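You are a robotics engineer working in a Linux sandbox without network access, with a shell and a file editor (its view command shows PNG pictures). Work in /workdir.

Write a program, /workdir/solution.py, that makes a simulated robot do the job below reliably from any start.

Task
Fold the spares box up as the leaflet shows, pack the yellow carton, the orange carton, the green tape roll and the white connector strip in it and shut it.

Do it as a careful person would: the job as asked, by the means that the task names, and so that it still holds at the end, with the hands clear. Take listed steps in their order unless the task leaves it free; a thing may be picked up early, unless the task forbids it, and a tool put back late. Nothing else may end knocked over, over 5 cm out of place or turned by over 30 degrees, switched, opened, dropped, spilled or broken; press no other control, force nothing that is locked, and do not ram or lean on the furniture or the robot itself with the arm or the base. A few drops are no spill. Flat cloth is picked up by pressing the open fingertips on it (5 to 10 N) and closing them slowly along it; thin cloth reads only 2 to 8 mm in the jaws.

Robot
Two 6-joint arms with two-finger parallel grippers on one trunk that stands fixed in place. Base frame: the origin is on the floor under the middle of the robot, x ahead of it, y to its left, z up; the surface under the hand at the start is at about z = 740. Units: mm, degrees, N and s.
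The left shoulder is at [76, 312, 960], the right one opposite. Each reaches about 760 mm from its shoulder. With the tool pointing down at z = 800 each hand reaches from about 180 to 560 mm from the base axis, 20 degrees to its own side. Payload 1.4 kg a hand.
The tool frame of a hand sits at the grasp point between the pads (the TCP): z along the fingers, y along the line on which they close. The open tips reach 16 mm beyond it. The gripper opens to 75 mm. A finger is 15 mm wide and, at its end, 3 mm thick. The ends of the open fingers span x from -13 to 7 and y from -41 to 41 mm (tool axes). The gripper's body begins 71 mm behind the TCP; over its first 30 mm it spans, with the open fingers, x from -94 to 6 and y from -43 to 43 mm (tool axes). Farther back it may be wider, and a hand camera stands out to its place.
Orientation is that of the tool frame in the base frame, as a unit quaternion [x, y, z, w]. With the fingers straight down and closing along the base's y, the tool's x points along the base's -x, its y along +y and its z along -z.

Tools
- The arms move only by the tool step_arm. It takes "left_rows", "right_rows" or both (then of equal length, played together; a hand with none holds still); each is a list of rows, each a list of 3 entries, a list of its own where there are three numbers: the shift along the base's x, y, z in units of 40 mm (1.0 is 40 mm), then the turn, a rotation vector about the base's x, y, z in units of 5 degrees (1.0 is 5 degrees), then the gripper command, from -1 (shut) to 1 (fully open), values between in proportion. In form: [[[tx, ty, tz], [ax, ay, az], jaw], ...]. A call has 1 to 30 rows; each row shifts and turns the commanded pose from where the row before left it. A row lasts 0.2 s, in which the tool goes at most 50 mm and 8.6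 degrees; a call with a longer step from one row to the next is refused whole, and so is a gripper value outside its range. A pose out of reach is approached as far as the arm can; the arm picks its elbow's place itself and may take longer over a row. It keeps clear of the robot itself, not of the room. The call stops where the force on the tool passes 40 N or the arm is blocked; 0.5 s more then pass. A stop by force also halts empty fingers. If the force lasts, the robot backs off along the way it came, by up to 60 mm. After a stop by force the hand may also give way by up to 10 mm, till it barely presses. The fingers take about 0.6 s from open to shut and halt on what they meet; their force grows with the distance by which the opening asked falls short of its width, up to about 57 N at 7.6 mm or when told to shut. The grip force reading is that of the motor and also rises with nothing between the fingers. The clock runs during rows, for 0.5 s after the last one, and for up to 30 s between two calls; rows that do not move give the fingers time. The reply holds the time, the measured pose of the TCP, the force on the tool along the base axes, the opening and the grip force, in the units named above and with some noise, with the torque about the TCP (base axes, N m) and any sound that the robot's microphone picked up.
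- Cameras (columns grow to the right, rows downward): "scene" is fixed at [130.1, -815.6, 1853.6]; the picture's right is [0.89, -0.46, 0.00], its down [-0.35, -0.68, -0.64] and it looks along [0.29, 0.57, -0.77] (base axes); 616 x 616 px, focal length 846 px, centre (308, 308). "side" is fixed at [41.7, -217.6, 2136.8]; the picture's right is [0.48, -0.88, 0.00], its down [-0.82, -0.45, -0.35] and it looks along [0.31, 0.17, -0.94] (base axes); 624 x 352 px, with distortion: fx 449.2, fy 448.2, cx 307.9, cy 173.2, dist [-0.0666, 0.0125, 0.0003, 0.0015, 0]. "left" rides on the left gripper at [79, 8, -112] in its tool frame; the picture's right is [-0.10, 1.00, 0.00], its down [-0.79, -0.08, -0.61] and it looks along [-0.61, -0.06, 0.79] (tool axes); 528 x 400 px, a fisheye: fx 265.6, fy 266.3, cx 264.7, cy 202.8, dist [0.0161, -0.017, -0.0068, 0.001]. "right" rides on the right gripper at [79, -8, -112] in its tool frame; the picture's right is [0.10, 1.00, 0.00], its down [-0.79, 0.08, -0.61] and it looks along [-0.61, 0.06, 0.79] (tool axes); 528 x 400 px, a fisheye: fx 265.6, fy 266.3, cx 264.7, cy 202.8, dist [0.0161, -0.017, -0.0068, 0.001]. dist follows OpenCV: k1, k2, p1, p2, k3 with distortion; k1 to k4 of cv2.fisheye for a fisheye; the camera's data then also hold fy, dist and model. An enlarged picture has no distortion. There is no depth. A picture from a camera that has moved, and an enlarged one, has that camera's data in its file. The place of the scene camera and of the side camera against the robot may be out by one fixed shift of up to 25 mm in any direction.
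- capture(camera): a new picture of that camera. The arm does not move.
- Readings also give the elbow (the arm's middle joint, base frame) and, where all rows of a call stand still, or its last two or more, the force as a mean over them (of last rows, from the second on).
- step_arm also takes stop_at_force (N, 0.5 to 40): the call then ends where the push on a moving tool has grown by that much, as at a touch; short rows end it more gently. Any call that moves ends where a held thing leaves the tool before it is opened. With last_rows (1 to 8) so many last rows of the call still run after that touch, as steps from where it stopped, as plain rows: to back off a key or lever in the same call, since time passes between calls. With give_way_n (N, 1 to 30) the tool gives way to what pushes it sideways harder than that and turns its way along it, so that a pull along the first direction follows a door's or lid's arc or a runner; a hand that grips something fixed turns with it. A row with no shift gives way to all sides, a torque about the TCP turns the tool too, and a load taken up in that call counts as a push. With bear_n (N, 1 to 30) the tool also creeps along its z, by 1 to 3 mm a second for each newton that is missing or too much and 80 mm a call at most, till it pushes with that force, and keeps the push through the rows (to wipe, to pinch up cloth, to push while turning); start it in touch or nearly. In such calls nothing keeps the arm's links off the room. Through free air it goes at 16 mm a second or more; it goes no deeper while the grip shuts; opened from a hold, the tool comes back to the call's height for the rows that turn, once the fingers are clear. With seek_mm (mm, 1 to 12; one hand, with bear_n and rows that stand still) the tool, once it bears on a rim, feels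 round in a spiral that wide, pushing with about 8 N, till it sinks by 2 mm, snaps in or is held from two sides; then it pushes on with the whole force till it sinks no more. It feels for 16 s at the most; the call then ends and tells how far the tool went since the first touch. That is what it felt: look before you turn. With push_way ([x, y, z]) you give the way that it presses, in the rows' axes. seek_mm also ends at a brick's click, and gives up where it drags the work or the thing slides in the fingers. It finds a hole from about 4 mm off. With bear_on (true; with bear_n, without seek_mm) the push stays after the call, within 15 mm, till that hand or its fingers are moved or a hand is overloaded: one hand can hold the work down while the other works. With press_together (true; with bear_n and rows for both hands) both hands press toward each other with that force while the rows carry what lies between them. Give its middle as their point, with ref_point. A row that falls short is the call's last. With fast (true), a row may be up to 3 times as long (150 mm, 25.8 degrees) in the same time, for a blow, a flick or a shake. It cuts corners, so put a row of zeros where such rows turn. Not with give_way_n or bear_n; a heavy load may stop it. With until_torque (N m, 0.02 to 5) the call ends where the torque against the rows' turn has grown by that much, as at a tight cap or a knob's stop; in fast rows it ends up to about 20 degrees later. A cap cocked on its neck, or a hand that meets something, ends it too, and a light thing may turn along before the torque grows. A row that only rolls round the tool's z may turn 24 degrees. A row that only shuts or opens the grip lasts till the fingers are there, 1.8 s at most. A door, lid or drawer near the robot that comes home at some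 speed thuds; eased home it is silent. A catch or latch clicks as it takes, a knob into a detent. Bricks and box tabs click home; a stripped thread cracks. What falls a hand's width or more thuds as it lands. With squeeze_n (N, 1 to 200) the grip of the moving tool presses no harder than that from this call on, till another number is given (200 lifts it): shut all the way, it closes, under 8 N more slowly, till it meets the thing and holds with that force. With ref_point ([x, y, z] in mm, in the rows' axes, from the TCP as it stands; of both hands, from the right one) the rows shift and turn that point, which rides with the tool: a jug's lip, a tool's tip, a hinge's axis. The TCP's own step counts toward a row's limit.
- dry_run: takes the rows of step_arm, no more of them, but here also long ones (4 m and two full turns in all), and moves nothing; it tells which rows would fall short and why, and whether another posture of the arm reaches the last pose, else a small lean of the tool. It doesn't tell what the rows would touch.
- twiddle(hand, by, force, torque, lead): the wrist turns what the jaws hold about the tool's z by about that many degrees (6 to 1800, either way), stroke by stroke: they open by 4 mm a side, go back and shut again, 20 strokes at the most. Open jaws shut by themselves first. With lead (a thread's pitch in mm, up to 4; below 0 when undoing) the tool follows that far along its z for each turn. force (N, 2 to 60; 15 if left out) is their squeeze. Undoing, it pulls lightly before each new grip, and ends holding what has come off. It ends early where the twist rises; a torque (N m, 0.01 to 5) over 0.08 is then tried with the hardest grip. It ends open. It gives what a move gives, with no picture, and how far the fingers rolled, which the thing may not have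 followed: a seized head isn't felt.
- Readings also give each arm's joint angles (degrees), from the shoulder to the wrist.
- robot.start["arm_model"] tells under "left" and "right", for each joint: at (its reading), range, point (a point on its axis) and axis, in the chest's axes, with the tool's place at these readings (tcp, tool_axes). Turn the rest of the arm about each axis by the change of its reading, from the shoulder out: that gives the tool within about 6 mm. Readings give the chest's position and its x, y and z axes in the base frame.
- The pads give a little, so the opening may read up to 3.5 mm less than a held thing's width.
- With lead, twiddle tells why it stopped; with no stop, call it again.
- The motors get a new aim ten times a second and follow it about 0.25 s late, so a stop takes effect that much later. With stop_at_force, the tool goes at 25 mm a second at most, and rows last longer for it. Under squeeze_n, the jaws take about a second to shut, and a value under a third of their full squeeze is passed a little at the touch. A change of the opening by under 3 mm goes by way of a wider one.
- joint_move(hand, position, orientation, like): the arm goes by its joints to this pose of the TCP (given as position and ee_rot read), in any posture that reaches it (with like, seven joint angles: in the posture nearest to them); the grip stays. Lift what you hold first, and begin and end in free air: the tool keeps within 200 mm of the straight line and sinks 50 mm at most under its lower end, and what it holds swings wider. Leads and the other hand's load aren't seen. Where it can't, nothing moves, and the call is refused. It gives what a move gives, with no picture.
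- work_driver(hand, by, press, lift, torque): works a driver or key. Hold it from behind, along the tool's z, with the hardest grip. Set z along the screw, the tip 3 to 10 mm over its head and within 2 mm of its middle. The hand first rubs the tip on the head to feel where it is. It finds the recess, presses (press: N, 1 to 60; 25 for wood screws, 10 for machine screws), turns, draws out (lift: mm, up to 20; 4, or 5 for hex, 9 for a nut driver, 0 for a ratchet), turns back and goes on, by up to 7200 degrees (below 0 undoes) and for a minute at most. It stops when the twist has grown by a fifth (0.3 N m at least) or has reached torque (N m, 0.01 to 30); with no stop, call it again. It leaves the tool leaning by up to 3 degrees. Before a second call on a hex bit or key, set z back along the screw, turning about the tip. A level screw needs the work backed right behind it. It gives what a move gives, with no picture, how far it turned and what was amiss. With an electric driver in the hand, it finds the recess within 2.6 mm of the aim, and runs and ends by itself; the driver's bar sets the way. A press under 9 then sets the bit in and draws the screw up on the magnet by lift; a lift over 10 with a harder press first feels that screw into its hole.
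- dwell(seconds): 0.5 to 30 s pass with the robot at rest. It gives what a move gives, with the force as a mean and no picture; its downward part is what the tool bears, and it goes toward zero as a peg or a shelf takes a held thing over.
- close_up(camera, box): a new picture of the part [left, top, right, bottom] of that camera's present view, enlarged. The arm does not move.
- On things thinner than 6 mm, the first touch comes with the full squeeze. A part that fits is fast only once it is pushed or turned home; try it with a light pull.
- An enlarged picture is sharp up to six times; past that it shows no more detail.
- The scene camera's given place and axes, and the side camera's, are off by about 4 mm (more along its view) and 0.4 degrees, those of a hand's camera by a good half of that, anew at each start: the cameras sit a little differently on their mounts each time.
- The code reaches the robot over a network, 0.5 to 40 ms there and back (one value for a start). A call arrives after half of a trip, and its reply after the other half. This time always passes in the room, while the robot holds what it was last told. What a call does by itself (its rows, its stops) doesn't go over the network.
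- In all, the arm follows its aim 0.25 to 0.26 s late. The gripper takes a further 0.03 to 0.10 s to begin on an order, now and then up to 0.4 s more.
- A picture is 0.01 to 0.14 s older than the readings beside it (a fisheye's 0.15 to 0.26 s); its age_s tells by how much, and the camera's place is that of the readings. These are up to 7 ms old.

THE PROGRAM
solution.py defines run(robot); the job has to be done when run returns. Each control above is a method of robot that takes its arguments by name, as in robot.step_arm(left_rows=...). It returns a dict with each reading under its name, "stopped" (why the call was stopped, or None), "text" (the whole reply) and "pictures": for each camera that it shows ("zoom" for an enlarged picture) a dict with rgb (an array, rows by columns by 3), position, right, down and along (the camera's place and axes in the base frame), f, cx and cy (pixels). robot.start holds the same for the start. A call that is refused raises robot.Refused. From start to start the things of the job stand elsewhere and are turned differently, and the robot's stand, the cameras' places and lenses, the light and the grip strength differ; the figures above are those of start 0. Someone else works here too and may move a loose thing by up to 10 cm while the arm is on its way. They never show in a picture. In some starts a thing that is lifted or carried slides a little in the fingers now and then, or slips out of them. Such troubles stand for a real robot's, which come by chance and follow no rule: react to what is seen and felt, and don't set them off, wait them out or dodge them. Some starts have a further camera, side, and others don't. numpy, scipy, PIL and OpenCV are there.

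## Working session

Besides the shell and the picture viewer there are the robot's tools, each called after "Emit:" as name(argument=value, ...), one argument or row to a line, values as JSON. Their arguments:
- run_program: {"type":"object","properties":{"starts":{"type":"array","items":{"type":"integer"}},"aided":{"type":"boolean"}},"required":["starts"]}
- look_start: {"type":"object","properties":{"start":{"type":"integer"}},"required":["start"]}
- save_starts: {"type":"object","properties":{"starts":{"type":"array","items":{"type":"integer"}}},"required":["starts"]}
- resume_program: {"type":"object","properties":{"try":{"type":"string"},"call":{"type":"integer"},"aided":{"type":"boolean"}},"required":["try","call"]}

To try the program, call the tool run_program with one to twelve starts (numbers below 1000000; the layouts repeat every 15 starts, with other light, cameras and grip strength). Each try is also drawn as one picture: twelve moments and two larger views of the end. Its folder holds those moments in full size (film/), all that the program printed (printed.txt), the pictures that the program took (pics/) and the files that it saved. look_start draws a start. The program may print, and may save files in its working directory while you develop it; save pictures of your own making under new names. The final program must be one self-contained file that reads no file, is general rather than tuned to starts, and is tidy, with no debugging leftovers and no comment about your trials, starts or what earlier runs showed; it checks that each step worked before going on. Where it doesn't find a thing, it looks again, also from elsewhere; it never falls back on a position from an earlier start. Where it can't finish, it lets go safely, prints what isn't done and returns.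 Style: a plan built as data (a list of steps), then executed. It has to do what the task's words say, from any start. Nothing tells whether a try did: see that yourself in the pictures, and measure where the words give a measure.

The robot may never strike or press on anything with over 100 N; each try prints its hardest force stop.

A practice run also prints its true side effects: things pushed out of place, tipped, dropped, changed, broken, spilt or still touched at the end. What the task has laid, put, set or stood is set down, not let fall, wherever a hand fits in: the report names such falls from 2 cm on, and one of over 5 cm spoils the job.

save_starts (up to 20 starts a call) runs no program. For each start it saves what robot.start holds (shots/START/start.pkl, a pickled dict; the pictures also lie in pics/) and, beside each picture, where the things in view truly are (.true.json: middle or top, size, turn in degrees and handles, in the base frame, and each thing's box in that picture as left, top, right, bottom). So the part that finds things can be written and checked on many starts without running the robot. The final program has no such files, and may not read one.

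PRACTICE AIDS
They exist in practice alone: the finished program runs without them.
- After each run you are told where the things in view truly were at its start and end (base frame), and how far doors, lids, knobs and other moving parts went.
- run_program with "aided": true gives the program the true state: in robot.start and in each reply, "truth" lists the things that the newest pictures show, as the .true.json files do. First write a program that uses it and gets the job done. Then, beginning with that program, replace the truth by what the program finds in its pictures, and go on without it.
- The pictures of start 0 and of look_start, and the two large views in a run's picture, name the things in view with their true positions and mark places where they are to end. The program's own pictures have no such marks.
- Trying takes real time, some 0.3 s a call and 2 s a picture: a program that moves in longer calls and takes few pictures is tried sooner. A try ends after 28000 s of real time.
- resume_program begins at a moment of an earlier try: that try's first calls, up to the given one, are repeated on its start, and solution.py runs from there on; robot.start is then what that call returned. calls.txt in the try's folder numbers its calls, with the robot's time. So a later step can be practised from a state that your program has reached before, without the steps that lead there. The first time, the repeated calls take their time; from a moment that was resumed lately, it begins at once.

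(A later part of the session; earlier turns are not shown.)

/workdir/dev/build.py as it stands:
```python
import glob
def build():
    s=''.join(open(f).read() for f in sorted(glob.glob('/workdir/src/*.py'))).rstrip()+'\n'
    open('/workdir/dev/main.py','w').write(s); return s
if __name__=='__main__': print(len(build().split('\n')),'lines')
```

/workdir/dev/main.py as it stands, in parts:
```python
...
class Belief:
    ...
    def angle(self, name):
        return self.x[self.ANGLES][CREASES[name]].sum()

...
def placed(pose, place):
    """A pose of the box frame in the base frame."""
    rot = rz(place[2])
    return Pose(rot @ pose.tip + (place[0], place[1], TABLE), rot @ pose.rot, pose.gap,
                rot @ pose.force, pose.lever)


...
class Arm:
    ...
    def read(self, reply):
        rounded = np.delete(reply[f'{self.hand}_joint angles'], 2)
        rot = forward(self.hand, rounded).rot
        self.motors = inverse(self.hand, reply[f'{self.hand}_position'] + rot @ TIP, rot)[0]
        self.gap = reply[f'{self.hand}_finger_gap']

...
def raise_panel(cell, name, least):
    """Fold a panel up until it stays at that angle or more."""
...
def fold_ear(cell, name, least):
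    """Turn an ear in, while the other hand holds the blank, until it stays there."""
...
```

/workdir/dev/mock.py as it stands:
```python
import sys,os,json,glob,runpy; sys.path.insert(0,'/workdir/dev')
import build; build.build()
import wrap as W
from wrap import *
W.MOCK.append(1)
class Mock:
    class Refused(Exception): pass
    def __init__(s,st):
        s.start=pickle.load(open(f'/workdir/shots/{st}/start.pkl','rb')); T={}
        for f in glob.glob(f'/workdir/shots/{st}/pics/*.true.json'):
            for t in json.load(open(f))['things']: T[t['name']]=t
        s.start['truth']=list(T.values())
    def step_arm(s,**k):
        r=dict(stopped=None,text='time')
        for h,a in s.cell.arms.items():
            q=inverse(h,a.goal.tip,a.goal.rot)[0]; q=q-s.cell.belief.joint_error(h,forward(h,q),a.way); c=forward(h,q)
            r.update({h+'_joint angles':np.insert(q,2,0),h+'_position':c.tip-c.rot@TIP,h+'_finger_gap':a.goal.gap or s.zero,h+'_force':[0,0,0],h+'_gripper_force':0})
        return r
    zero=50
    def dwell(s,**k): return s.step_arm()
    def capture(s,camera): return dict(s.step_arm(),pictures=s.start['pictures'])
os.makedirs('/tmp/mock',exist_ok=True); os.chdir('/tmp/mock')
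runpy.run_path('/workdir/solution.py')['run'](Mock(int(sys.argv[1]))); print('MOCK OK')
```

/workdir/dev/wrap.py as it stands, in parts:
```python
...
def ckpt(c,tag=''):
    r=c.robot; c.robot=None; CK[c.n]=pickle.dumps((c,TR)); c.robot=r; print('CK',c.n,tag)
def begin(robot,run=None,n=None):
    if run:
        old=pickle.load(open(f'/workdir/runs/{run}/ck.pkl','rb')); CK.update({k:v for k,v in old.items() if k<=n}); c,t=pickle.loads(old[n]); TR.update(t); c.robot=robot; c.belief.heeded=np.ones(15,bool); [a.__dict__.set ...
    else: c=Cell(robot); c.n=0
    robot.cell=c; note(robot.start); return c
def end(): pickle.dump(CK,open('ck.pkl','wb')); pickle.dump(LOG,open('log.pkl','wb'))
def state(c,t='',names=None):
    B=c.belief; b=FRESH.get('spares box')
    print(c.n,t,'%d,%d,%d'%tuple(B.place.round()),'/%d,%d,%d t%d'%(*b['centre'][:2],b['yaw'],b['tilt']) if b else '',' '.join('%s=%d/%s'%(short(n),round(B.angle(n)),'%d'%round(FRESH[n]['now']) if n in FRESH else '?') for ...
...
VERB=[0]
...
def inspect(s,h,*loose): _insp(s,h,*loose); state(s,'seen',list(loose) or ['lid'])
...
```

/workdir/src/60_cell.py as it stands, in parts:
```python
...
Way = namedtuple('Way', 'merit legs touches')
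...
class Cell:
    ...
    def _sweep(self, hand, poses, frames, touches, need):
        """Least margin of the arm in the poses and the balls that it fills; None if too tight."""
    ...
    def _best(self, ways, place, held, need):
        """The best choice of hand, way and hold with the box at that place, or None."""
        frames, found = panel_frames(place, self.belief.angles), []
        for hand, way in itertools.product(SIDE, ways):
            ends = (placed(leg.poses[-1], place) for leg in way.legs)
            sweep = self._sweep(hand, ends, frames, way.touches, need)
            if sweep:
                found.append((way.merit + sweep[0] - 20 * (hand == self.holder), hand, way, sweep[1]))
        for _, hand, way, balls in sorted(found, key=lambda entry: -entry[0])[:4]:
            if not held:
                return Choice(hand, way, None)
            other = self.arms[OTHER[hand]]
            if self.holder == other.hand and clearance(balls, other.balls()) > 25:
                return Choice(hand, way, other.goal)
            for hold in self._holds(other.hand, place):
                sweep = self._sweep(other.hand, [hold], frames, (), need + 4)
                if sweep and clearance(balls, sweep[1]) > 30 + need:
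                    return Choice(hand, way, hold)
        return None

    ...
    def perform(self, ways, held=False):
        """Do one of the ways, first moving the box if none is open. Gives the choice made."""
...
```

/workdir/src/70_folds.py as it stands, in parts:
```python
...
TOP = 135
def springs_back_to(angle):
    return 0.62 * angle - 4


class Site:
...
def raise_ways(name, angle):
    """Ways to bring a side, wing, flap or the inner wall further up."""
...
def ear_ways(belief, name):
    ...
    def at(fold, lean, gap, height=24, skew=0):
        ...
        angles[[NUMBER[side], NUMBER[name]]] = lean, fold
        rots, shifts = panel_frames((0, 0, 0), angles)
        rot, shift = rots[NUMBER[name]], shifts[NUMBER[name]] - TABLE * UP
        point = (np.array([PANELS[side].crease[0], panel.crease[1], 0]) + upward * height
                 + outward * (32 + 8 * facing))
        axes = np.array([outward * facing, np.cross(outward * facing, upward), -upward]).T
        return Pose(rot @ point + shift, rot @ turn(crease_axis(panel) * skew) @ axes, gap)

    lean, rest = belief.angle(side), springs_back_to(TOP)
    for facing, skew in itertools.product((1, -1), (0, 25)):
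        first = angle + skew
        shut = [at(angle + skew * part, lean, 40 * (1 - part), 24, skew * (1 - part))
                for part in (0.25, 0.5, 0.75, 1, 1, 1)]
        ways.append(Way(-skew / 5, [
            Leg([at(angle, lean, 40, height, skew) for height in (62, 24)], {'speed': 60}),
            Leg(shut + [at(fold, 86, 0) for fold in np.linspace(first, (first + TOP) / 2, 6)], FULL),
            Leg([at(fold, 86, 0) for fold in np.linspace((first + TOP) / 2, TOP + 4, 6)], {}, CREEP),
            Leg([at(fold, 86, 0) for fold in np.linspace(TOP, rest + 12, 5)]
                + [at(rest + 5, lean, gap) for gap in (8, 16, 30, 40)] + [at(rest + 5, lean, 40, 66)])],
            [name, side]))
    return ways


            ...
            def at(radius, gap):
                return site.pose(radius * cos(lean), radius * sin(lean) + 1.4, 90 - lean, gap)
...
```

Emit:
run_program(
  starts=[10,13,14],
  aided=true,
)

```text
start 10: the program ran to its end; ended at 285 s after 153 calls; force stops 0; side effects: none; picture: runs/049_start10/film.png
truly, at the start (base frame, mm): spares box middle [406.0, -265.0, 741.0], turned -2.0 degrees; yellow carton middle [363.0, 164.0, 749.0], turned -159.0 degrees; spares box inside top [406.0, -264.0, 743.0], turned -2.0 degrees; orange carton middle [494.0, 104.0, 749.0], turned -81.0 degrees; green tape roll middle [266.0, -46.0, 749.0], turned -94.0 degrees; white connector strip middle [290.0, 187.0, 748.0], turned -113.0 degrees; coffee grinder middle [445.0, 465.0, 808.0], turned -90.0 degrees; ring burr middle [305.0, 540.0, 752.0], turned -90.0 degrees; brass thumb nut middle [305.0, 465.0, 747.0], turned -90.0 degrees; spares box left back ear middle [299.0, -156.0, 741.0], turned to 0.0 degrees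 (shut 90.0, open 0.0); rusty burr middle [305.0, 375.0, 755.0], turned -90.0 degrees; hopper lid middle [420.0, 625.0, 754.0], turned -90.0 degrees; spares box left lid wing middle [313.0, -52.0, 741.0], turned to 0.0 degrees (shut 90.0, open 0.0); spares box back wall middle [409.0, -160.0, 741.0], turned to -0.0 degrees (shut 90.0, open 0.0); spares box left side middle [295.0, -261.0, 741.0], turned to 0.0 degrees (shut 90.0, open 0.0); spares box lid middle [413.0, -59.0, 741.0], turned to 0.0 degrees (shut 90.0, open 0.0)
truly, at the end (base frame, mm): spares box middle [411.0, -230.0, 741.0], turned -3.0 degrees; yellow carton middle [363.0, 164.0, 749.0], turned -159.0 degrees; spares box inside top [411.0, -228.0, 743.0], turned -3.0 degrees; orange carton middle [503.0, 108.0, 749.0], turned -69.0 degrees; green tape roll middle [265.0, -46.0, 749.0], turned -92.0 degrees; white connector strip middle [290.0, 187.0, 748.0], turned -113.0 degrees; spares box lid flap middle [427.0, 72.0, 743.0], turned to 3.4 degrees (shut 90.0, open 0.0); spares box lid middle [422.0, -24.0, 742.0], turned to -0.1 degrees (shut 90.0, open 0.0); spares box left lid wing middle [322.0, -15.0, 742.0], turned to 0.3 degrees (shut 90.0, open 0.0); spares box right lid wing middle [523.0, -26.0, 742.0], turned to 0.2 degrees (shut 90.0, open 0.0); spares box back wall middle [417.0, -124.0, 742.0], turned to 0.1 degrees (shut 90.0, open 0.0); spares box left back ear middle [306.0, -119.0, 744.0], turned to 0.1 degrees (shut 90.0, open 0.0); spares box right back ear middle [527.0, -131.0, 744.0], turned to 0.2 degrees (shut 90.0, open 0.0); spares box left front ear middle [295.0, -331.0, 744.0], turned to 0.2 degrees (shut 90.0, open 0.0); spares box left side middle [300.0, -224.0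, 744.0], turned to 6.2 degrees (shut 90.0, open 0.0); spares box front wall middle [405.0, -335.0, 742.0], turned to 0.1 degrees (shut 90.0, open 0.0)
truly, parts that move: spares box left back ear turns from 90 (shut) to 0 (open) degrees: 0 at the start, 0 to 0.2 on the way, 0.1 at the end; spares box left lid wing turns from 90 (shut) to 0 (open) degrees: 0 at the start, 0 to 0.3 on the way, 0.3 at the end; spares box back wall turns from 90 (shut) to 0 (open) degrees: -0 at the start, -0.1 to 0.5 on the way, 0.1 at the end; spares box left side turns from 90 (shut) to 0 (open) degrees: 0 at the start, 0 to 24.3 on the way, 6.2 at the end; spares box lid turns from 90 (shut) to 0 (open) degrees: 0 at the start, -0.5 to 0.1 on the way, -0.1 at the end; spares box front wall turns from 90 (shut) to 0 (open) degrees: -0 at the start, -0.2 to 0.9 on the way, 0.1 at the end; spares box wall top turns from 90 (shut) to 0 (open) degrees: -0 at the start, -0.5 to 5.3 on the way, -0.4 at the end; spares box left front ear turns from 90 (shut) to 0 (open) degrees: -0 at the start, -0 to 0.9 on the way, 0.2 at the end
10 init 405,-264,-2 /406,-265,-2 t0  [302. 347.]
ls r g-4 f16 19.2>3.1 | r g-3 f13 23.0>5.4 | r g-3 f12 24.3>5.7
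rs r g-3 f14 18.8>3.2 | r g-2 f11 22.5>4.5 | r g-3 f12 22.8>5.2
iw r g-1 f11 14.6>0.5 | r g-2 f10 13.9>0.5 | r g-1 f12 13.9>0.4
llw 
rlw 
lf l g-12 f0 0.2>-0.0 | l g-1 f12 20.1>3.4

start 13: the program crashed; ended at 245 s after 129 calls; force stops 0; side effects: none; picture: runs/049_start13/film.png
truly, at the start (base frame, mm): spares box middle [417.0, -60.0, 741.0], turned -160.0 degrees; yellow carton middle [424.0, 275.0, 749.0], turned 62.0 degrees; spares box inside top [417.0, -62.0, 743.0], turned -160.0 degrees; orange carton middle [338.0, 176.0, 749.0], turned 48.0 degrees; green tape roll middle [539.0, 280.0, 749.0], turned -80.0 degrees; white connector strip middle [645.0, 115.0, 748.0], turned 134.0 degrees; rusty burr middle [355.0, 525.0, 755.0], turned -90.0 degrees; brass thumb nut middle [355.0, 615.0, 747.0], turned -90.0 degrees; ring burr middle [355.0, 690.0, 752.0], turned -90.0 degrees; spares box right side middle [313.0, -98.0, 741.0], turned to 0.0 degrees (shut 90.0, open 0.0); spares box right front ear middle [276.0, 3.0, 741.0], turned to -0.0 degrees (shut 90.0, open 0.0); new burr middle [400.0, 455.0, 755.0], turned -90.0 degrees; coffee grinder middle [495.0, 615.0, 808.0], turned -90.0 degrees; spares box front wall middle [380.0, 39.0, 741.0], turned to -0.0 degrees (shut 90.0, open 0.0); spares box right back ear middle [349.0, -197.0, 741.0], turned to 0.0 degrees (shut 90.0, open 0.0); spares box wall top middle [371.0, 65.0, 741.0], turned to -0.0 degrees (shut 90.0, open 0.0)
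truly, at the end (base frame, mm): spares box middle [447.0, -59.0, 742.0], turned -158.0 degrees; yellow carton middle [424.0, 275.0, 749.0], turned 62.0 degrees; spares box inside top [448.0, -61.0, 743.0], turned -158.0 degrees; orange carton middle [338.0, 176.0, 749.0], turned 48.0 degrees; green tape roll middle [539.0, 280.0, 749.0], turned -80.0 degrees; white connector strip middle [645.0, 115.0, 748.0], turned 134.0 degrees; spares box lid flap middle [563.0, -339.0, 742.0], turned to 0.6 degrees (shut 90.0, open 0.0); spares box lid middle [526.0, -250.0, 741.0], turned to 0.0 degrees (shut 90.0, open 0.0); spares box right lid wing middle [435.0, -291.0, 744.0], turned to 8.3 degrees (shut 90.0, open 0.0); spares box left lid wing middle [620.0, -214.0, 742.0], turned to 0.6 degrees (shut 90.0, open 0.0); spares box back wall middle [488.0, -157.0, 742.0], turned to -0.0 degrees (shut 90.0, open 0.0); spares box right back ear middle [386.0, -199.0, 744.0], turned to 0.2 degrees (shut 90.0, open 0.0); spares box left back ear middle [590.0, -114.0, 742.0], turned to 0.1 degrees (shut 90.0, open 0.0); new burr middle [400.0, 455.0, 755.0], turned -90.0 degrees; rusty burr middle [355.0, 525.0, 755.0], turned -90.0 degrees; spares box right side middle [345.0, -101.0, 744.0], turned to 5.9 degrees (shut 90.0, open 0.0)
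truly, parts that move: spares box right side turns from 90 (shut) to 0 (open) degrees: 0 at the start, 0 to 24.1 on the way, 5.9 at the end; spares box right front ear turns from 90 (shut) to 0 (open) degrees: -0 at the start, -0 to 0.4 on the way, 0.4 at the end; spares box front wall turns from 90 (shut) to 0 (open) degrees: -0 at the start, -0.2 to 0.6 on the way, 0 at the end; spares box right back ear turns from 90 (shut) to 0 (open) degrees: 0 at the start, 0 to 0.2 on the way, 0.2 at the end; spares box wall top turns from 90 (shut) to 0 (open) degrees: -0 at the start, -0.9 to 3.5 on the way, -0.1 at the end; spares box back wall turns from 90 (shut) to 0 (open) degrees: -0 at the start, -0.1 to 0.4 on the way, -0 at the end; spares box left side turns from 90 (shut) to 0 (open) degrees: 0 at the start, 0 to 0.3 on the way, 0.3 at the end; spares box left back ear turns from 90 (shut) to 0 (open) degrees: 0 at the start, 0 to 0.2 on the way, 0.1 at the end
10 init 414,-59,-160 /417,-60,-160 t0  [265. 284.]
ls 
rs r g-3 f14 18.9>3.1 | r g-3 f13 22.5>4.5 | r g-3 f14 24.1>5.4
iw l g-2 f13 15.4>0.8 | l g-3 f14 15.9>1.5 | l g-2 f12 17.0>2.4
llw 
rlw r g-3 f13 19.9>3.8 | r g-3 f13 24.8>6.6 | r g-3 f13 28.7>8.3
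Traceback (most recent call last):
  File "solution.py", line 16, in run
    W._follow(c,ch.hand,G[:2]+[G[2]._replace(pause=0)],pl); out.append('%s g%.0f f%.0f %s'%(ch.hand[0],a.gap-L,c.last[ch.hand+'_gripper_force'],FRESH.get(n,{}).get('now')))
    ~~~~~~~~~^^^^^^^^^^^^^^^^^^^^^^^^^^^^^^^^^^^^^^^^^^^^^
  File "/workdir/dev/main.py", line 941, in follow
    arm.work(*(placed(pose, place) for pose in leg.poses), **leg.options)
    ~~~~~~~~^^^^^^^^^^^^^^^^^^^^^^^^^^^^^^^^^^^^^^^^^^^^^^^^^^^^^^^^^^^^^
  File "/workdir/dev/main.py", line 729, in work
    if not self.move(*poses, jolts=3, **options):
           ~~~~~~~~~^^^^^^^^^^^^^^^^^^^^^^^^^^^^
  File "/workdir/dev/main.py", line 720, in move
    aims = [(self._aim_for(pose), pose.gap) for pose in poses[:count]]
             ~~~~~~~~~~~~~^^^^^^
  File "/workdir/dev/main.py", line 658, in _aim_for
    raise Failed(f'{pose.tip.round()} is out of the {self.hand} hand\'s reach')
main.Failed: [ 546. -329.  759.] is out of the right hand's reach

start 14: the program ran to its end; ended at 282 s after 151 calls; force stops 0; side effects: none; picture: runs/049_start14/film.png
truly, at the start (base frame, mm): spares box middle [443.0, -263.0, 741.0], turned -14.0 degrees; yellow carton middle [357.0, 113.0, 749.0], turned 131.0 degrees; spares box inside top [443.0, -261.0, 743.0], turned -14.0 degrees; orange carton middle [723.0, 91.0, 749.0], turned -16.0 degrees; green tape roll middle [465.0, 114.0, 749.0], turned 155.0 degrees; white connector strip middle [542.0, 188.0, 748.0], turned -163.0 degrees; brass thumb nut middle [355.0, 515.0, 747.0], turned -90.0 degrees; spares box left side middle [335.0, -236.0, 741.0], turned to 0.0 degrees (shut 90.0, open 0.0); rusty burr middle [355.0, 425.0, 755.0], turned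 -90.0 degrees; ring burr middle [355.0, 590.0, 752.0], turned -90.0 degrees; coffee grinder middle [495.0, 515.0, 808.0], turned -90.0 degrees; spares box left back ear middle [361.0, -134.0, 741.0], turned to 0.0 degrees (shut 90.0, open 0.0); spares box back wall middle [468.0, -160.0, 741.0], turned to -0.0 degrees (shut 90.0, open 0.0); spares box left front ear middle [309.0, -341.0, 741.0], turned to -0.0 degrees (shut 90.0, open 0.0); spares box front wall middle [417.0, -366.0, 741.0], turned to -0.0 degrees (shut 90.0, open 0.0); new burr middle [400.0, 355.0, 755.0], turned -90.0 degrees
truly, at the end (base frame, mm): spares box middle [456.0, -256.0, 742.0], turned -18.0 degrees; yellow carton middle [357.0, 113.0, 749.0], turned 131.0 degrees; spares box inside top [456.0, -255.0, 743.0], turned -18.0 degrees; orange carton middle [723.0, 91.0, 749.0], turned -16.0 degrees; green tape roll middle [465.0, 114.0, 749.0], turned 155.0 degrees; white connector strip middle [542.0, 188.0, 748.0], turned -163.0 degrees; spares box left lid wing middle [427.0, -26.0, 743.0], turned to 5.8 degrees (shut 90.0, open 0.0); spares box left back ear middle [384.0, -121.0, 744.0], turned to 0.1 degrees (shut 90.0, open 0.0); spares box lid middle [521.0, -60.0, 741.0], turned to 0.0 degrees (shut 90.0, open 0.0); spares box back wall middle [489.0, -156.0, 742.0], turned to 0.0 degrees (shut 90.0, open 0.0); spares box lid flap middle [551.0, 31.0, 742.0], turned to 0.3 degrees (shut 90.0, open 0.0); spares box right lid wing middle [617.0, -89.0, 742.0], turned to 0.5 degrees (shut 90.0, open 0.0); spares box left side middle [351.0, -221.0, 744.0], turned to 6.1 degrees (shut 90.0, open 0.0); spares box right back ear middle [594.0, -191.0, 744.0], turned to 0.2 degrees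 (shut 90.0, open 0.0); rusty burr middle [355.0, 425.0, 755.0], turned -90.0 degrees; new burr middle [400.0, 355.0, 755.0], turned -90.0 degrees
truly, parts that move: spares box left side turns from 90 (shut) to 0 (open) degrees: 0 at the start, 0 to 24.3 on the way, 6.1 at the end; spares box left back ear turns from 90 (shut) to 0 (open) degrees: 0 at the start, 0 to 0.2 on the way, 0.1 at the end; spares box back wall turns from 90 (shut) to 0 (open) degrees: -0 at the start, -0.1 to 0.3 on the way, 0 at the end; spares box left front ear turns from 90 (shut) to 0 (open) degrees: -0 at the start, -0 to 0.3 on the way, 0 at the end; spares box front wall turns from 90 (shut) to 0 (open) degrees: -0 at the start, -0.2 to 0.7 on the way, -0.2 at the end; spares box wall top turns from 90 (shut) to 0 (open) degrees: -0 at the start, -1.4 to 3.9 on the way, -1.4 at the end; spares box inner wall turns from 90 (shut) to 0 (open) degrees: 0 at the start, -0.1 to 16.7 on the way, 1.5 at the end; spares box right side turns from 90 (shut) to 0 (open) degrees: 0 at the start, -0.1 to 21.8 on the way, 4.5 at the end
10 init 444,-264,-15 /443,-263,-14 t0  [288. 301.]
ls r g-3 f16 19.5>3.1 | r g-2 f11 22.6>4.6 | r g-3 f10 24.3>5.7
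rs r g-12 f0 0.8>0.0 | r g-3 f10 19.2>3.2 | r g-3 f11 21.8>4.2
iw r g-2 f11 15.2>0.7 | r g-2 f10 16.2>1.2 | r g-1 f10 16.7>1.5
llw r g-3 f14 19.7>3.5 | r g-3 f13 24.2>5.8
rlw 
lf
```

```bash
cd /workdir && python3 - <<'EOF'
p='src/60_cell.py'; s=open(p).read()
s=s.replace("""            ends = (placed(leg.poses[-1], place) for leg in way.legs)
            sweep = self._sweep(hand, ends, frames, way.touches, need)""","""            ends = way.legs[0].poses[:1] + [leg.poses[-1] for leg in way.legs]
            sweep = self._sweep(hand, (placed(pose, place) for pose in ends), frames,
                                way.touches, need)""")
open(p,'w').write(s)
p='src/70_folds.py'; s=open(p).read()
s=s.replace("at(fold, 86, 0)","at(fold, 88, 0)").replace("""    lean, rest = belief.angle(side), springs_back_to(TOP)
    for facing, skew in itertools.product((1, -1), (0, 25)):""","""    rest = springs_back_to(TOP)
    for facing, skew, lean in itertools.product((1, -1), (0, 25), (82, 92)):""").replace("Way(-skew / 5, [","Way(-skew / 5 - lean / 2, [").replace("at(rest + 5, lean, gap)","at(rest + 5, 86, gap)")
open(p,'w').write(s)
EOF
cat > solution.py <<'EOF'
import sys
sys.path.insert(0,'/workdir/dev')
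from wrap import *
def run(robot):
  c=begin(robot,'046_start14',61); B=c.belief
  try:
    main.TOP=138
    raise_panel(c,'right side',74); main.CREEP=30
    c.perform(raise_ways('right side',80)); c.inspect('right','right side'); ckpt(c); main.CREEP=12; main.TOP=135; VERB[0]=1
    for n in ('left front','right front','left back','right back'): fold_ear(c,n+' ear',70)
    state(c); ckpt(c)
  finally: end()
EOF
python3 dev/mock.py 14 2>&1| tail -1
```

```text
MOCK OK
```

Emit:
resume_program(
  try="046_start14",
  call=61,
  aided=true,
)

```text
start 14: the program crashed; ended at 512 s after 171 calls; force stops 0; side effects: none; picture: runs/050_start14/film.png
truly, at the start (base frame, mm): spares box middle [443.0, -263.0, 741.0], turned -14.0 degrees; yellow carton middle [357.0, 113.0, 749.0], turned 131.0 degrees; spares box inside top [443.0, -261.0, 743.0], turned -14.0 degrees; orange carton middle [723.0, 91.0, 749.0], turned -16.0 degrees; green tape roll middle [465.0, 114.0, 749.0], turned 155.0 degrees; white connector strip middle [542.0, 188.0, 748.0], turned -163.0 degrees; brass thumb nut middle [355.0, 515.0, 747.0], turned -90.0 degrees; spares box left side middle [335.0, -236.0, 741.0], turned to 0.0 degrees (shut 90.0, open 0.0); rusty burr middle [355.0, 425.0, 755.0], turned -90.0 degrees; ring burr middle [355.0, 590.0, 752.0], turned -90.0 degrees; coffee grinder middle [495.0, 515.0, 808.0], turned -90.0 degrees; spares box left back ear middle [361.0, -134.0, 741.0], turned to 0.0 degrees (shut 90.0, open 0.0); spares box back wall middle [468.0, -160.0, 741.0], turned to -0.0 degrees (shut 90.0, open 0.0); spares box left front ear middle [309.0, -341.0, 741.0], turned to -0.0 degrees (shut 90.0, open 0.0); spares box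 front wall middle [417.0, -366.0, 741.0], turned to -0.0 degrees (shut 90.0, open 0.0); new burr middle [400.0, 355.0, 755.0], turned -90.0 degrees
truly, at the end (base frame, mm): spares box middle [334.0, -217.0, 742.0], turned -21.0 degrees; yellow carton middle [355.0, 115.0, 749.0], turned 134.0 degrees; spares box inside top [334.0, -215.0, 743.0], turned -21.0 degrees; orange carton middle [723.0, 91.0, 749.0], turned -16.0 degrees; green tape roll middle [465.0, 114.0, 749.0], turned 155.0 degrees; white connector strip middle [542.0, 188.0, 748.0], turned -163.0 degrees; spares box right side middle [422.0, -250.0, 764.0], turned to 69.5 degrees (shut 90.0, open 0.0); spares box right front ear middle [384.0, -351.0, 764.0], turned to 0.2 degrees (shut 90.0, open 0.0); spares box right back ear middle [459.0, -152.0, 764.0], turned to 0.1 degrees (shut 90.0, open 0.0); spares box front wall middle [296.0, -316.0, 742.0], turned to 0.2 degrees (shut 90.0, open 0.0); spares box back wall middle [371.0, -118.0, 742.0], turned to -0.0 degrees (shut 90.0, open 0.0); spares box wall top middle [286.0, -341.0, 742.0], turned to -0.1 degrees (shut 90.0, open 0.0); spares box left side middle [248.0, -184.0, 765.0], turned to 78.9 degrees (shut 90.0, open 0.0); spares box inner wall middle [277.0, -366.0, 742.0], turned to -0.1 degrees (shut 90.0, open 0.0); spares box left front ear middle [210.0, -285.0, 765.0], turned to -0.5 degrees (shut 90.0, open 0.0); rusty burr middle [355.0, 425.0, 755.0], turned -90.0 degrees
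truly, parts that move: spares box left side turns from 90 (shut) to 0 (open) degrees: 0 at the start, 0 to 80.9 on the way, 78.9 at the end; spares box left back ear turns from 90 (shut) to 0 (open) degrees: 0 at the start, -0.9 to 0 on the way, -0.7 at the end; spares box back wall turns from 90 (shut) to 0 (open) degrees: -0 at the start, -0 to 0.2 on the way, -0 at the end; spares box left front ear turns from 90 (shut) to 0 (open) degrees: -0 at the start, -0.8 to -0 on the way, -0.5 at the end; spares box front wall turns from 90 (shut) to 0 (open) degrees: -0 at the start, -0 to 0.8 on the way, 0.2 at the end; spares box wall top turns from 90 (shut) to 0 (open) degrees: -0 at the start, -0.1 to -0 on the way, -0.1 at the end; spares box inner wall turns from 90 (shut) to 0 (open) degrees: -0 at the start, -0.1 to -0 on the way, -0.1 at the end; spares box right side turns from 90 (shut) to 0 (open) degrees: 0 at the start, 0 to 118.6 on the way, 69.5 at the end
76   r g52 rs0 | g44 rs42 | g62 rs20
78 seen 447,-265,-14 /446,-265,-14 t0 rs=18/20 [149. 186.]
94   r g75 rs20 | g46 rs54 | g75 rs28
96 seen 437,-260,-16 /430,-259,-15 t0 rs=30/28 [218. 275.]
111   r g75 rs28 | g43 rs50 | g24 rs60 | g74 rs25
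113 seen 416,-250,-17 /405,-248,-16 t0 rs=33/25 [184. 261.]
128   r g74 rs25 | g42 rs51 | g25 rs60 | g75 rs26
130 seen 395,-244,-17 /383,-241,-17 t0 rs=34/26 [176. 263.]
145   r g75 rs26 | g41 rs56 | g29 rs63 | g75 rs32
147 seen 374,-235,-18 /363,-232,-18 t0 rs=34/32 [187. 246.]
162   r g75 rs32 | g39 rs58 | g26 rs67 | g75 rs36
164 seen 356,-227,-19 /344,-224,-19 t0 rs=39/36 [168. 230.]
179   r g75 rs36 | g31 rs101 | g24 rs107 | g75 rs63
181 seen 354,-225,-19 /344,-222,-19 t0 rs=64/63 [148. 223.]
196   r g75 rs63 | g38 rs115 | g35 rs118 | g75 rs69
198 seen 353,-224,-19 /343,-221,-19 t0 rs=70/69 [151. 227.]
213   r g75 rs69 | g42 rs113 | g38 rs114 | g75 rs69
215 seen 348,-221,-20 /338,-218,-20 t0 rs=70/69 [154. 225.]
230   r g75 rs69 | g42 rs115 | g39 rs117 | g75 rs70
232 seen 344,-220,-21 /334,-217,-21 t0 rs=70/70 [157. 237.]
Traceback (most recent call last):
  File "solution.py", line 8, in run
    raise_panel(c,'right side',74); main.CREEP=30
    ~~~~~~~~~~~^^^^^^^^^^^^^^^^^^^
  File "/workdir/dev/main.py", line 1142, in raise_panel
    raise Failed(f'the {name} does not stay up')
main.Failed: the right side does not stay up
```

```bash
cd /workdir && ls && wc -l src/*.py dev/*.py && cat solution.py && cat src/10_base.py src/20_arm.py src/30_blank.py
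```

```text
dev
pics
runs
shots
solution.py
src
start0
    74 src/10_base.py
    98 src/20_arm.py
   128 src/30_blank.py
   284 src/40_vision.py
   189 src/50_motion.py
   202 src/60_cell.py
   154 src/70_folds.py
    26 src/80_steps.py
     5 dev/build.py
    26 dev/col.py
   125 dev/ex.py
    24 dev/exp_fold.py
    35 dev/exp_p1.py
    32 dev/exp_pinch.py
    15 dev/g.py
    26 dev/id.py
    15 dev/id2.py
    35 dev/kin.py
    15 dev/kin0.py
  1155 dev/main.py
    23 dev/mock.py
   159 dev/mot.py
    17 dev/ov.py
    25 dev/rect.py
    11 dev/sheet.py
    14 dev/t.py
    26 dev/t2.py
    21 dev/top.py
    82 dev/vis.py
    10 dev/vt.py
    87 dev/wrap.py
  3138 total
import sys
sys.path.insert(0,'/workdir/dev')
from wrap import *
def run(robot):
  c=begin(robot,'046_start14',61); B=c.belief
  try:
    main.TOP=138
    raise_panel(c,'right side',74); main.CREEP=30
    c.perform(raise_ways('right side',80)); c.inspect('right','right side'); ckpt(c); main.CREEP=12; main.TOP=135; VERB[0]=1
    for n in ('left front','right front','left back','right back'): fold_ear(c,n+' ear',70)
    state(c); ckpt(c)
  finally: end()
"""Fold the spares box, pack the four spares in it and shut it.

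Lengths are in mm, angles in degrees, forces in N, all in the robot's base frame
unless a docstring says otherwise.
"""
import contextlib
import itertools
import math
import re
from collections import namedtuple

import cv2
import numpy as np
from scipy import ndimage
from scipy.spatial.distance import cdist


class Failed(Exception):
    """A step cannot be carried out from the present state."""


# ---------------------------------------------------------------- geometry

TABLE = 740.0
UP = np.array([0.0, 0.0, 1.0])
DOWN = np.diag([-1.0, 1.0, -1.0])
RAD = math.pi / 180


def sin(angle):
    return math.sin(angle * RAD)


def cos(angle):
    return math.cos(angle * RAD)


def atan(y, x):
    return math.atan2(y, x) / RAD


def wrap(angle):
    return (angle + 180) % 360 - 180


def rx(angle):
    c, s = cos(angle), sin(angle)
    return np.array([[1, 0, 0], [0, c, -s], [0, s, c]])


def ry(angle):
    c, s = cos(angle), sin(angle)
    return np.array([[c, 0, s], [0, 1, 0], [-s, 0, c]])


def rz(angle):
    c, s = cos(angle), sin(angle)
    return np.array([[c, -s, 0], [s, c, 0], [0, 0, 1]])


def turn(vector):
    """Rotation matrix of a rotation vector."""
    return cv2.Rodrigues(np.asarray(vector, float) * RAD)[0]


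def rotvec(matrix):
    """Rotation vector of a rotation matrix."""
    return cv2.Rodrigues(matrix)[0].ravel() / RAD


def length(vector):
    return float(np.linalg.norm(vector))


# ---------------------------------------------------------------- arm model

SIDE = {'left': 1, 'right': -1}
OTHER = {'left': 'right', 'right': 'left'}
JOINT_LOW = np.array([-148.0, -88, 2, -88, 2, -118])
JOINT_HIGH = np.array([173.0, 118, 175, 88, 178, 118])
JOINT_FRICTION = np.array([0.4, 1.5, 0.95, 1.1, 1.05, 1.0])  # as lag behind the aim
JOINT_STIFFNESS = np.array([80.0, 80, 80, 10, 10, 10]) * RAD  # N m per degree
TIP = np.array([0.0, 0.0, 16.0])  # the fingertips in the tool frame
WRIST_TO_TIP = np.array([44.0, 0.0, 182.3])
UPPER_ARM, FOREARM = 264.0, 252.24
JAW_OPEN = 75.0

Chain = namedtuple('Chain', 'tip rot points axes wrist')


def forward(hand, q):
    """Fingertip pose, with a point on each joint's axis and that axis."""
    s = SIDE[hand]
    root = np.array([60.0, 300 * s, 960])
    swing = rz(-s * q[0])
    shoulder = root + 20 * swing[:, 0]
    elbow = shoulder + swing @ ry(q[1]) @ [0, 0, UPPER_ARM]
    pitch = elbow + swing @ ry(q[1] + q[2] - 90) @ [245, 0, 60]
    wrist = swing @ ry(q[1] + q[2] + q[3] - 180)
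    centre = pitch - 74 * wrist[:, 2]
    rot = wrist @ rx(s * (q[4] - 90)) @ rz(s * q[5]) @ DOWN
    points = np.array([root, shoulder, elbow, pitch, centre, centre])
    axes = np.array([-s * UP, *[swing[:, 1]] * 3, s * wrist[:, 0], -s * rot[:, 2]])
    return Chain(centre + rot @ WRIST_TO_TIP, rot, points, axes, wrist)


def inverse(hand, tip, rot):
    """Joint angles for a fingertip pose, and their least distance from any limit."""
    s = SIDE[hand]
    x, y, z = tip - rot @ WRIST_TO_TIP - (60, 300 * s, 960)
    azimuth = atan(y, x)
    m = rz(-azimuth) @ rot @ DOWN
    pitch = atan(m[0, 2], m[2, 2])
    lean = atan(-m[1, 2], math.hypot(m[1, 0], m[1, 1]))
    out = math.hypot(x, y) - 20 + 74 * sin(pitch)
    z += 74 * cos(pitch)
    bend = (out * out + z * z - UPPER_ARM ** 2 - FOREARM ** 2) / (2 * UPPER_ARM * FOREARM)
    bend = math.acos(min(1.0, max(-1.0, bend))) / RAD
    q2 = atan(out, z) - atan(FOREARM * sin(bend), UPPER_ARM + FOREARM * cos(bend))
    q3 = bend + 13.76
    q = np.array([-s * azimuth, q2, q3, pitch - q2 - q3 + 180, 90 + s * lean,
                  s * atan(m[1, 0], m[1, 1])])
    stretch = UPPER_ARM + FOREARM - math.hypot(out, z)
    return q, min(stretch, (q - JOINT_LOW).min(), (JOINT_HIGH - q).min())


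def joint_torques(chain, point, force):
    """Torque (N m) about each joint of a force that acts at a point of the hand."""
    return (np.cross(point - chain.points, force) * chain.axes).sum(1) / 1000


def _row_of_balls(start, end, radius, count):
    return [[*p, radius] for p in np.linspace(start, end, count)]


FINGER_BALLS = np.array(_row_of_balls((1, 2, -6), (1, 12, -78), 6, 5)
                        + _row_of_balls((-8, 2, -6), (-86, 12, -78), 6, 7))
HAND_BALLS = np.array(
    [[x, y, -96, 13] for x in (-82, -57, -31, -6) for y in (-31, 0, 31)]
    + _row_of_balls((-44, 0, -125), (-44, 0, -200), 31, 4)
    + _row_of_balls((0, 0, -140), (60, 0, -140), 9, 3) + [[88, 0, -139, 26]])
WRIST_BALLS = np.array([[65, 0, 0, 46], [25, 0, 50, 44], [0, 0, 74, 44]], float)


def hand_balls(tip, rot, gap):
    """Balls (x, y, z, radius) that fill the gripper and its camera."""
    finger = FINGER_BALLS + (0, gap / 2, 0, 0)
    balls = np.vstack([finger, finger * (1, -1, 1, 1), HAND_BALLS])
    balls[:, :3] = balls[:, :3] @ rot.T + tip
    return balls


def arm_balls(hand, q, gap):
    """Balls that fill the gripper, the wrist and the forearm."""
    chain = forward(hand, q)
    wrist = WRIST_BALLS.copy()
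    wrist[:, :3] = wrist[:, :3] @ chain.wrist.T + chain.points[4]
    return np.vstack([hand_balls(chain.tip, chain.rot, gap), wrist,
                      _row_of_balls(chain.points[3], chain.points[2], 40, 6)])


def clearance(first, second):
    return (cdist(first[:, :3], second[:, :3]) - first[:, 3:] - second[:, 3]).min()


def shelf_clearance(balls):
    """Distance from the shelf on which the arms stand."""
    ahead = np.maximum(balls[:, 0] - 172, 0)
    above = np.maximum(abs(balls[:, 2] - 845) - 30, 0)
    return (np.hypot(ahead, above) - balls[:, 3]).min()


# ---------------------------------------------------------------- the blank
# Box frame: the origin lies on the table under the middle of the base, u runs across the
# box, v from the front wall to the lid. A place is (x, y, direction of u).

CARD = 2.8
Panel = namedtuple('Panel', 'parent crease outward outline')


def _mirrored(outline):
    return [(-u, v) for u, v in reversed(outline)]


def _build_panels():
    panels = {}
    for name, parent, crease, outward, half in (
            ('base', None, 0, 1, [(86.5, -81.5), (86.5, 81.5)]),
            ('front wall', 'base', -81.5, -1, [(87.2, -130), (87.2, -81.5)]),
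            ('wall top', 'front wall', -130, -1, [(83.7, -137), (83.7, -130)]),
            ('inner wall', 'wall top', -137, -1,
             [(29.8, -182.3), (32.5, -185.3), (62, -185.3), (64.8, -182.3), (80.3, -182.3),
              (83.5, -137)]),
            ('back wall', 'base', 81.5, 1, [(86.5, 81.5), (86.5, 129.7)]),
            ('lid', 'back wall', 129.7, 1, [(82.7, 129.7), (82.7, 283)]),
            ('lid flap', 'lid', 283, 1, [(77, 283), (66, 322)])):
        panels[name] = Panel(parent, (0, crease), (0, outward), np.array(half + _mirrored(half)))
    for side, s in (('right ', 1), ('left ', -1)):
        for name, parent, (u, v), (du, dv), outline in (
                ('side', 'base', (86.5, 0), (1, 0),
                 [(86.5, -78.5), (134.5, -78.5), (134.5, 78.5), (86.5, 78.5)]),
                ('front ear', side + 'side', (111, -78.3), (0, -1),
                 [(89.3, -78.3), (89.3, -138), (122.3, -138), (132.2, -118.5), (132.2, -78.3)]),
                ('back ear', side + 'side', (111, 78.3), (0, 1),
                 [(89.7, 78.3), (132.6, 78.3), (132.6, 114.5), (122.5, 133.5), (89.7, 133.5)]),
                ('lid wing', 'lid', (81.5, 215), (1, 0),
                 [(81.5, 136), (90, 138), (96.5, 142.5), (102.5, 149), (111, 161), (122, 180),
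                  (122, 262), (81.5, 276)])):
            panels[side + name] = Panel(parent, (s * u, v), (s * du, dv),
                                        np.array(outline if s > 0 else _mirrored(outline)))
    return panels


def _half_planes(outline):
    """Rows (a, b, c) with a u + b v + c <= 0 inside the outline's hull."""
    hull = cv2.convexHull(outline.astype('f4'))[:, 0].astype(float)
    step = np.roll(hull, -1, 0) - hull
    normal = step[:, ::-1] * (1, -1) / np.linalg.norm(step, axis=1)[:, None]
    return np.c_[normal, -(normal * hull).sum(1)]


def _cut_edges(spacing=5):
    """Points on the cut edges: panel number, u, v and the edge's direction."""
    slot = [(29.3, -77.5), (29.3, -73), (65.5, -73), (65.5, -77.5)]
    rows = []
    for number, (name, panel) in enumerate(PANELS.items()):
        others = [p.outline.astype('f4') for p in PANELS.values() if p is not panel]
        slots = [np.array(slot), np.array(_mirrored(slot))] if name == 'base' else []
        for outline in [panel.outline] + slots:
            for start, end in zip(outline, np.roll(outline, -1, 0)):
                way = (end - start) / length(end - start)
                count = int(length(end - start) / spacing)
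                for i in range(count):
                    point = start + (end - start) * (i + 0.5) / count
                    beside = (point[0] + way[1] / 2, point[1] - way[0] / 2)
                    if all(cv2.pointPolygonTest(other, beside, False) < 0 for other in others):
                        rows.append([number, *point, *way])
    return np.array(rows)


def _hangs_on(name, ancestor):
    return name is not None and (name == ancestor or _hangs_on(PANELS[name].parent, ancestor))


PANELS = _build_panels()
NUMBER = {name: number for number, name in enumerate(PANELS)}
# The inner wall's angle is that of the two creases of the narrow wall top together.
CREASES = {name: [number - 1, number] if name == 'inner wall' else [number]
           for name, number in NUMBER.items()}
CARRIED = np.array([[_hangs_on(name, by) for by in PANELS] for name in PANELS])
BOUNDS = [_half_planes(panel.outline) for panel in PANELS.values()]
RIMS = [np.linspace(panel.outline, np.roll(panel.outline, -1, 0), 6, axis=1).reshape(-1, 2)
        for panel in PANELS.values()]
EDGES = _cut_edges()
EDGE_PANEL = EDGES[:, 0].astype(int)


def crease_axis(panel):
    return np.array([panel.outward[1], -panel.outward[0], 0.0])


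def panel_frames(place, angles, lift=(0, 0, 0)):
    """For each panel the rotation and shift that take its flat (u, v, 0) into the room."""
    rots = [turn([lift[1], lift[2], 0]) @ rz(place[2])]
    shifts = [np.array([place[0], place[1], TABLE + CARD / 2 + lift[0]])]
    for panel, angle in list(zip(PANELS.values(), angles))[1:]:
        rot, shift = rots[NUMBER[panel.parent]], shifts[NUMBER[panel.parent]]
        fold = turn(crease_axis(panel) * angle)
        crease = np.array([*panel.crease, 0.0])
        rots.append(rot @ fold)
        shifts.append(shift + rot @ (crease - fold @ crease))
    return np.array(rots), np.array(shifts)


def cast_rays(frames, eye, points, owner):
    """For each point whether another panel hides it, and whether one lies behind it."""
    hidden = np.zeros(len(points), bool)
    backed = np.zeros(len(points), bool)
    for number, (rot, shift, bounds) in enumerate(zip(*frames, BOUNDS)):
        start, rays = (eye - shift) @ rot, (points - eye) @ rot
        part = -start[2] / (rays[:, 2] + 1e-9)
        hits = start[:2] + rays[:, :2] * part[:, None]
        met = ((hits @ bounds[:, :2].T + bounds[:, 2]).max(1) < 1) & (owner != number)
        hidden |= met & (part > 0) & (part < 0.995)
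        backed |= met & (part >= 0.995)
    return hidden, backed



def panel_clearance(frames, balls):
    """Least distance of the balls from each panel."""
    local = np.einsum('pbi,pij->pbj', balls[:, :3] - frames[1][:, None], frames[0])
    beside = np.array([(points[:, :2] @ bounds[:, :2].T + bounds[:, 2]).max(1)
                       for points, bounds in zip(local, BOUNDS)])
    return (np.hypot(np.maximum(beside, 0), local[:, :, 2]) - balls[:, 3]).min(1) - CARD / 2


def rim_points(frames):
    return [rim @ rot[:, :2].T + shift for rim, rot, shift in zip(RIMS, *frames)]
```

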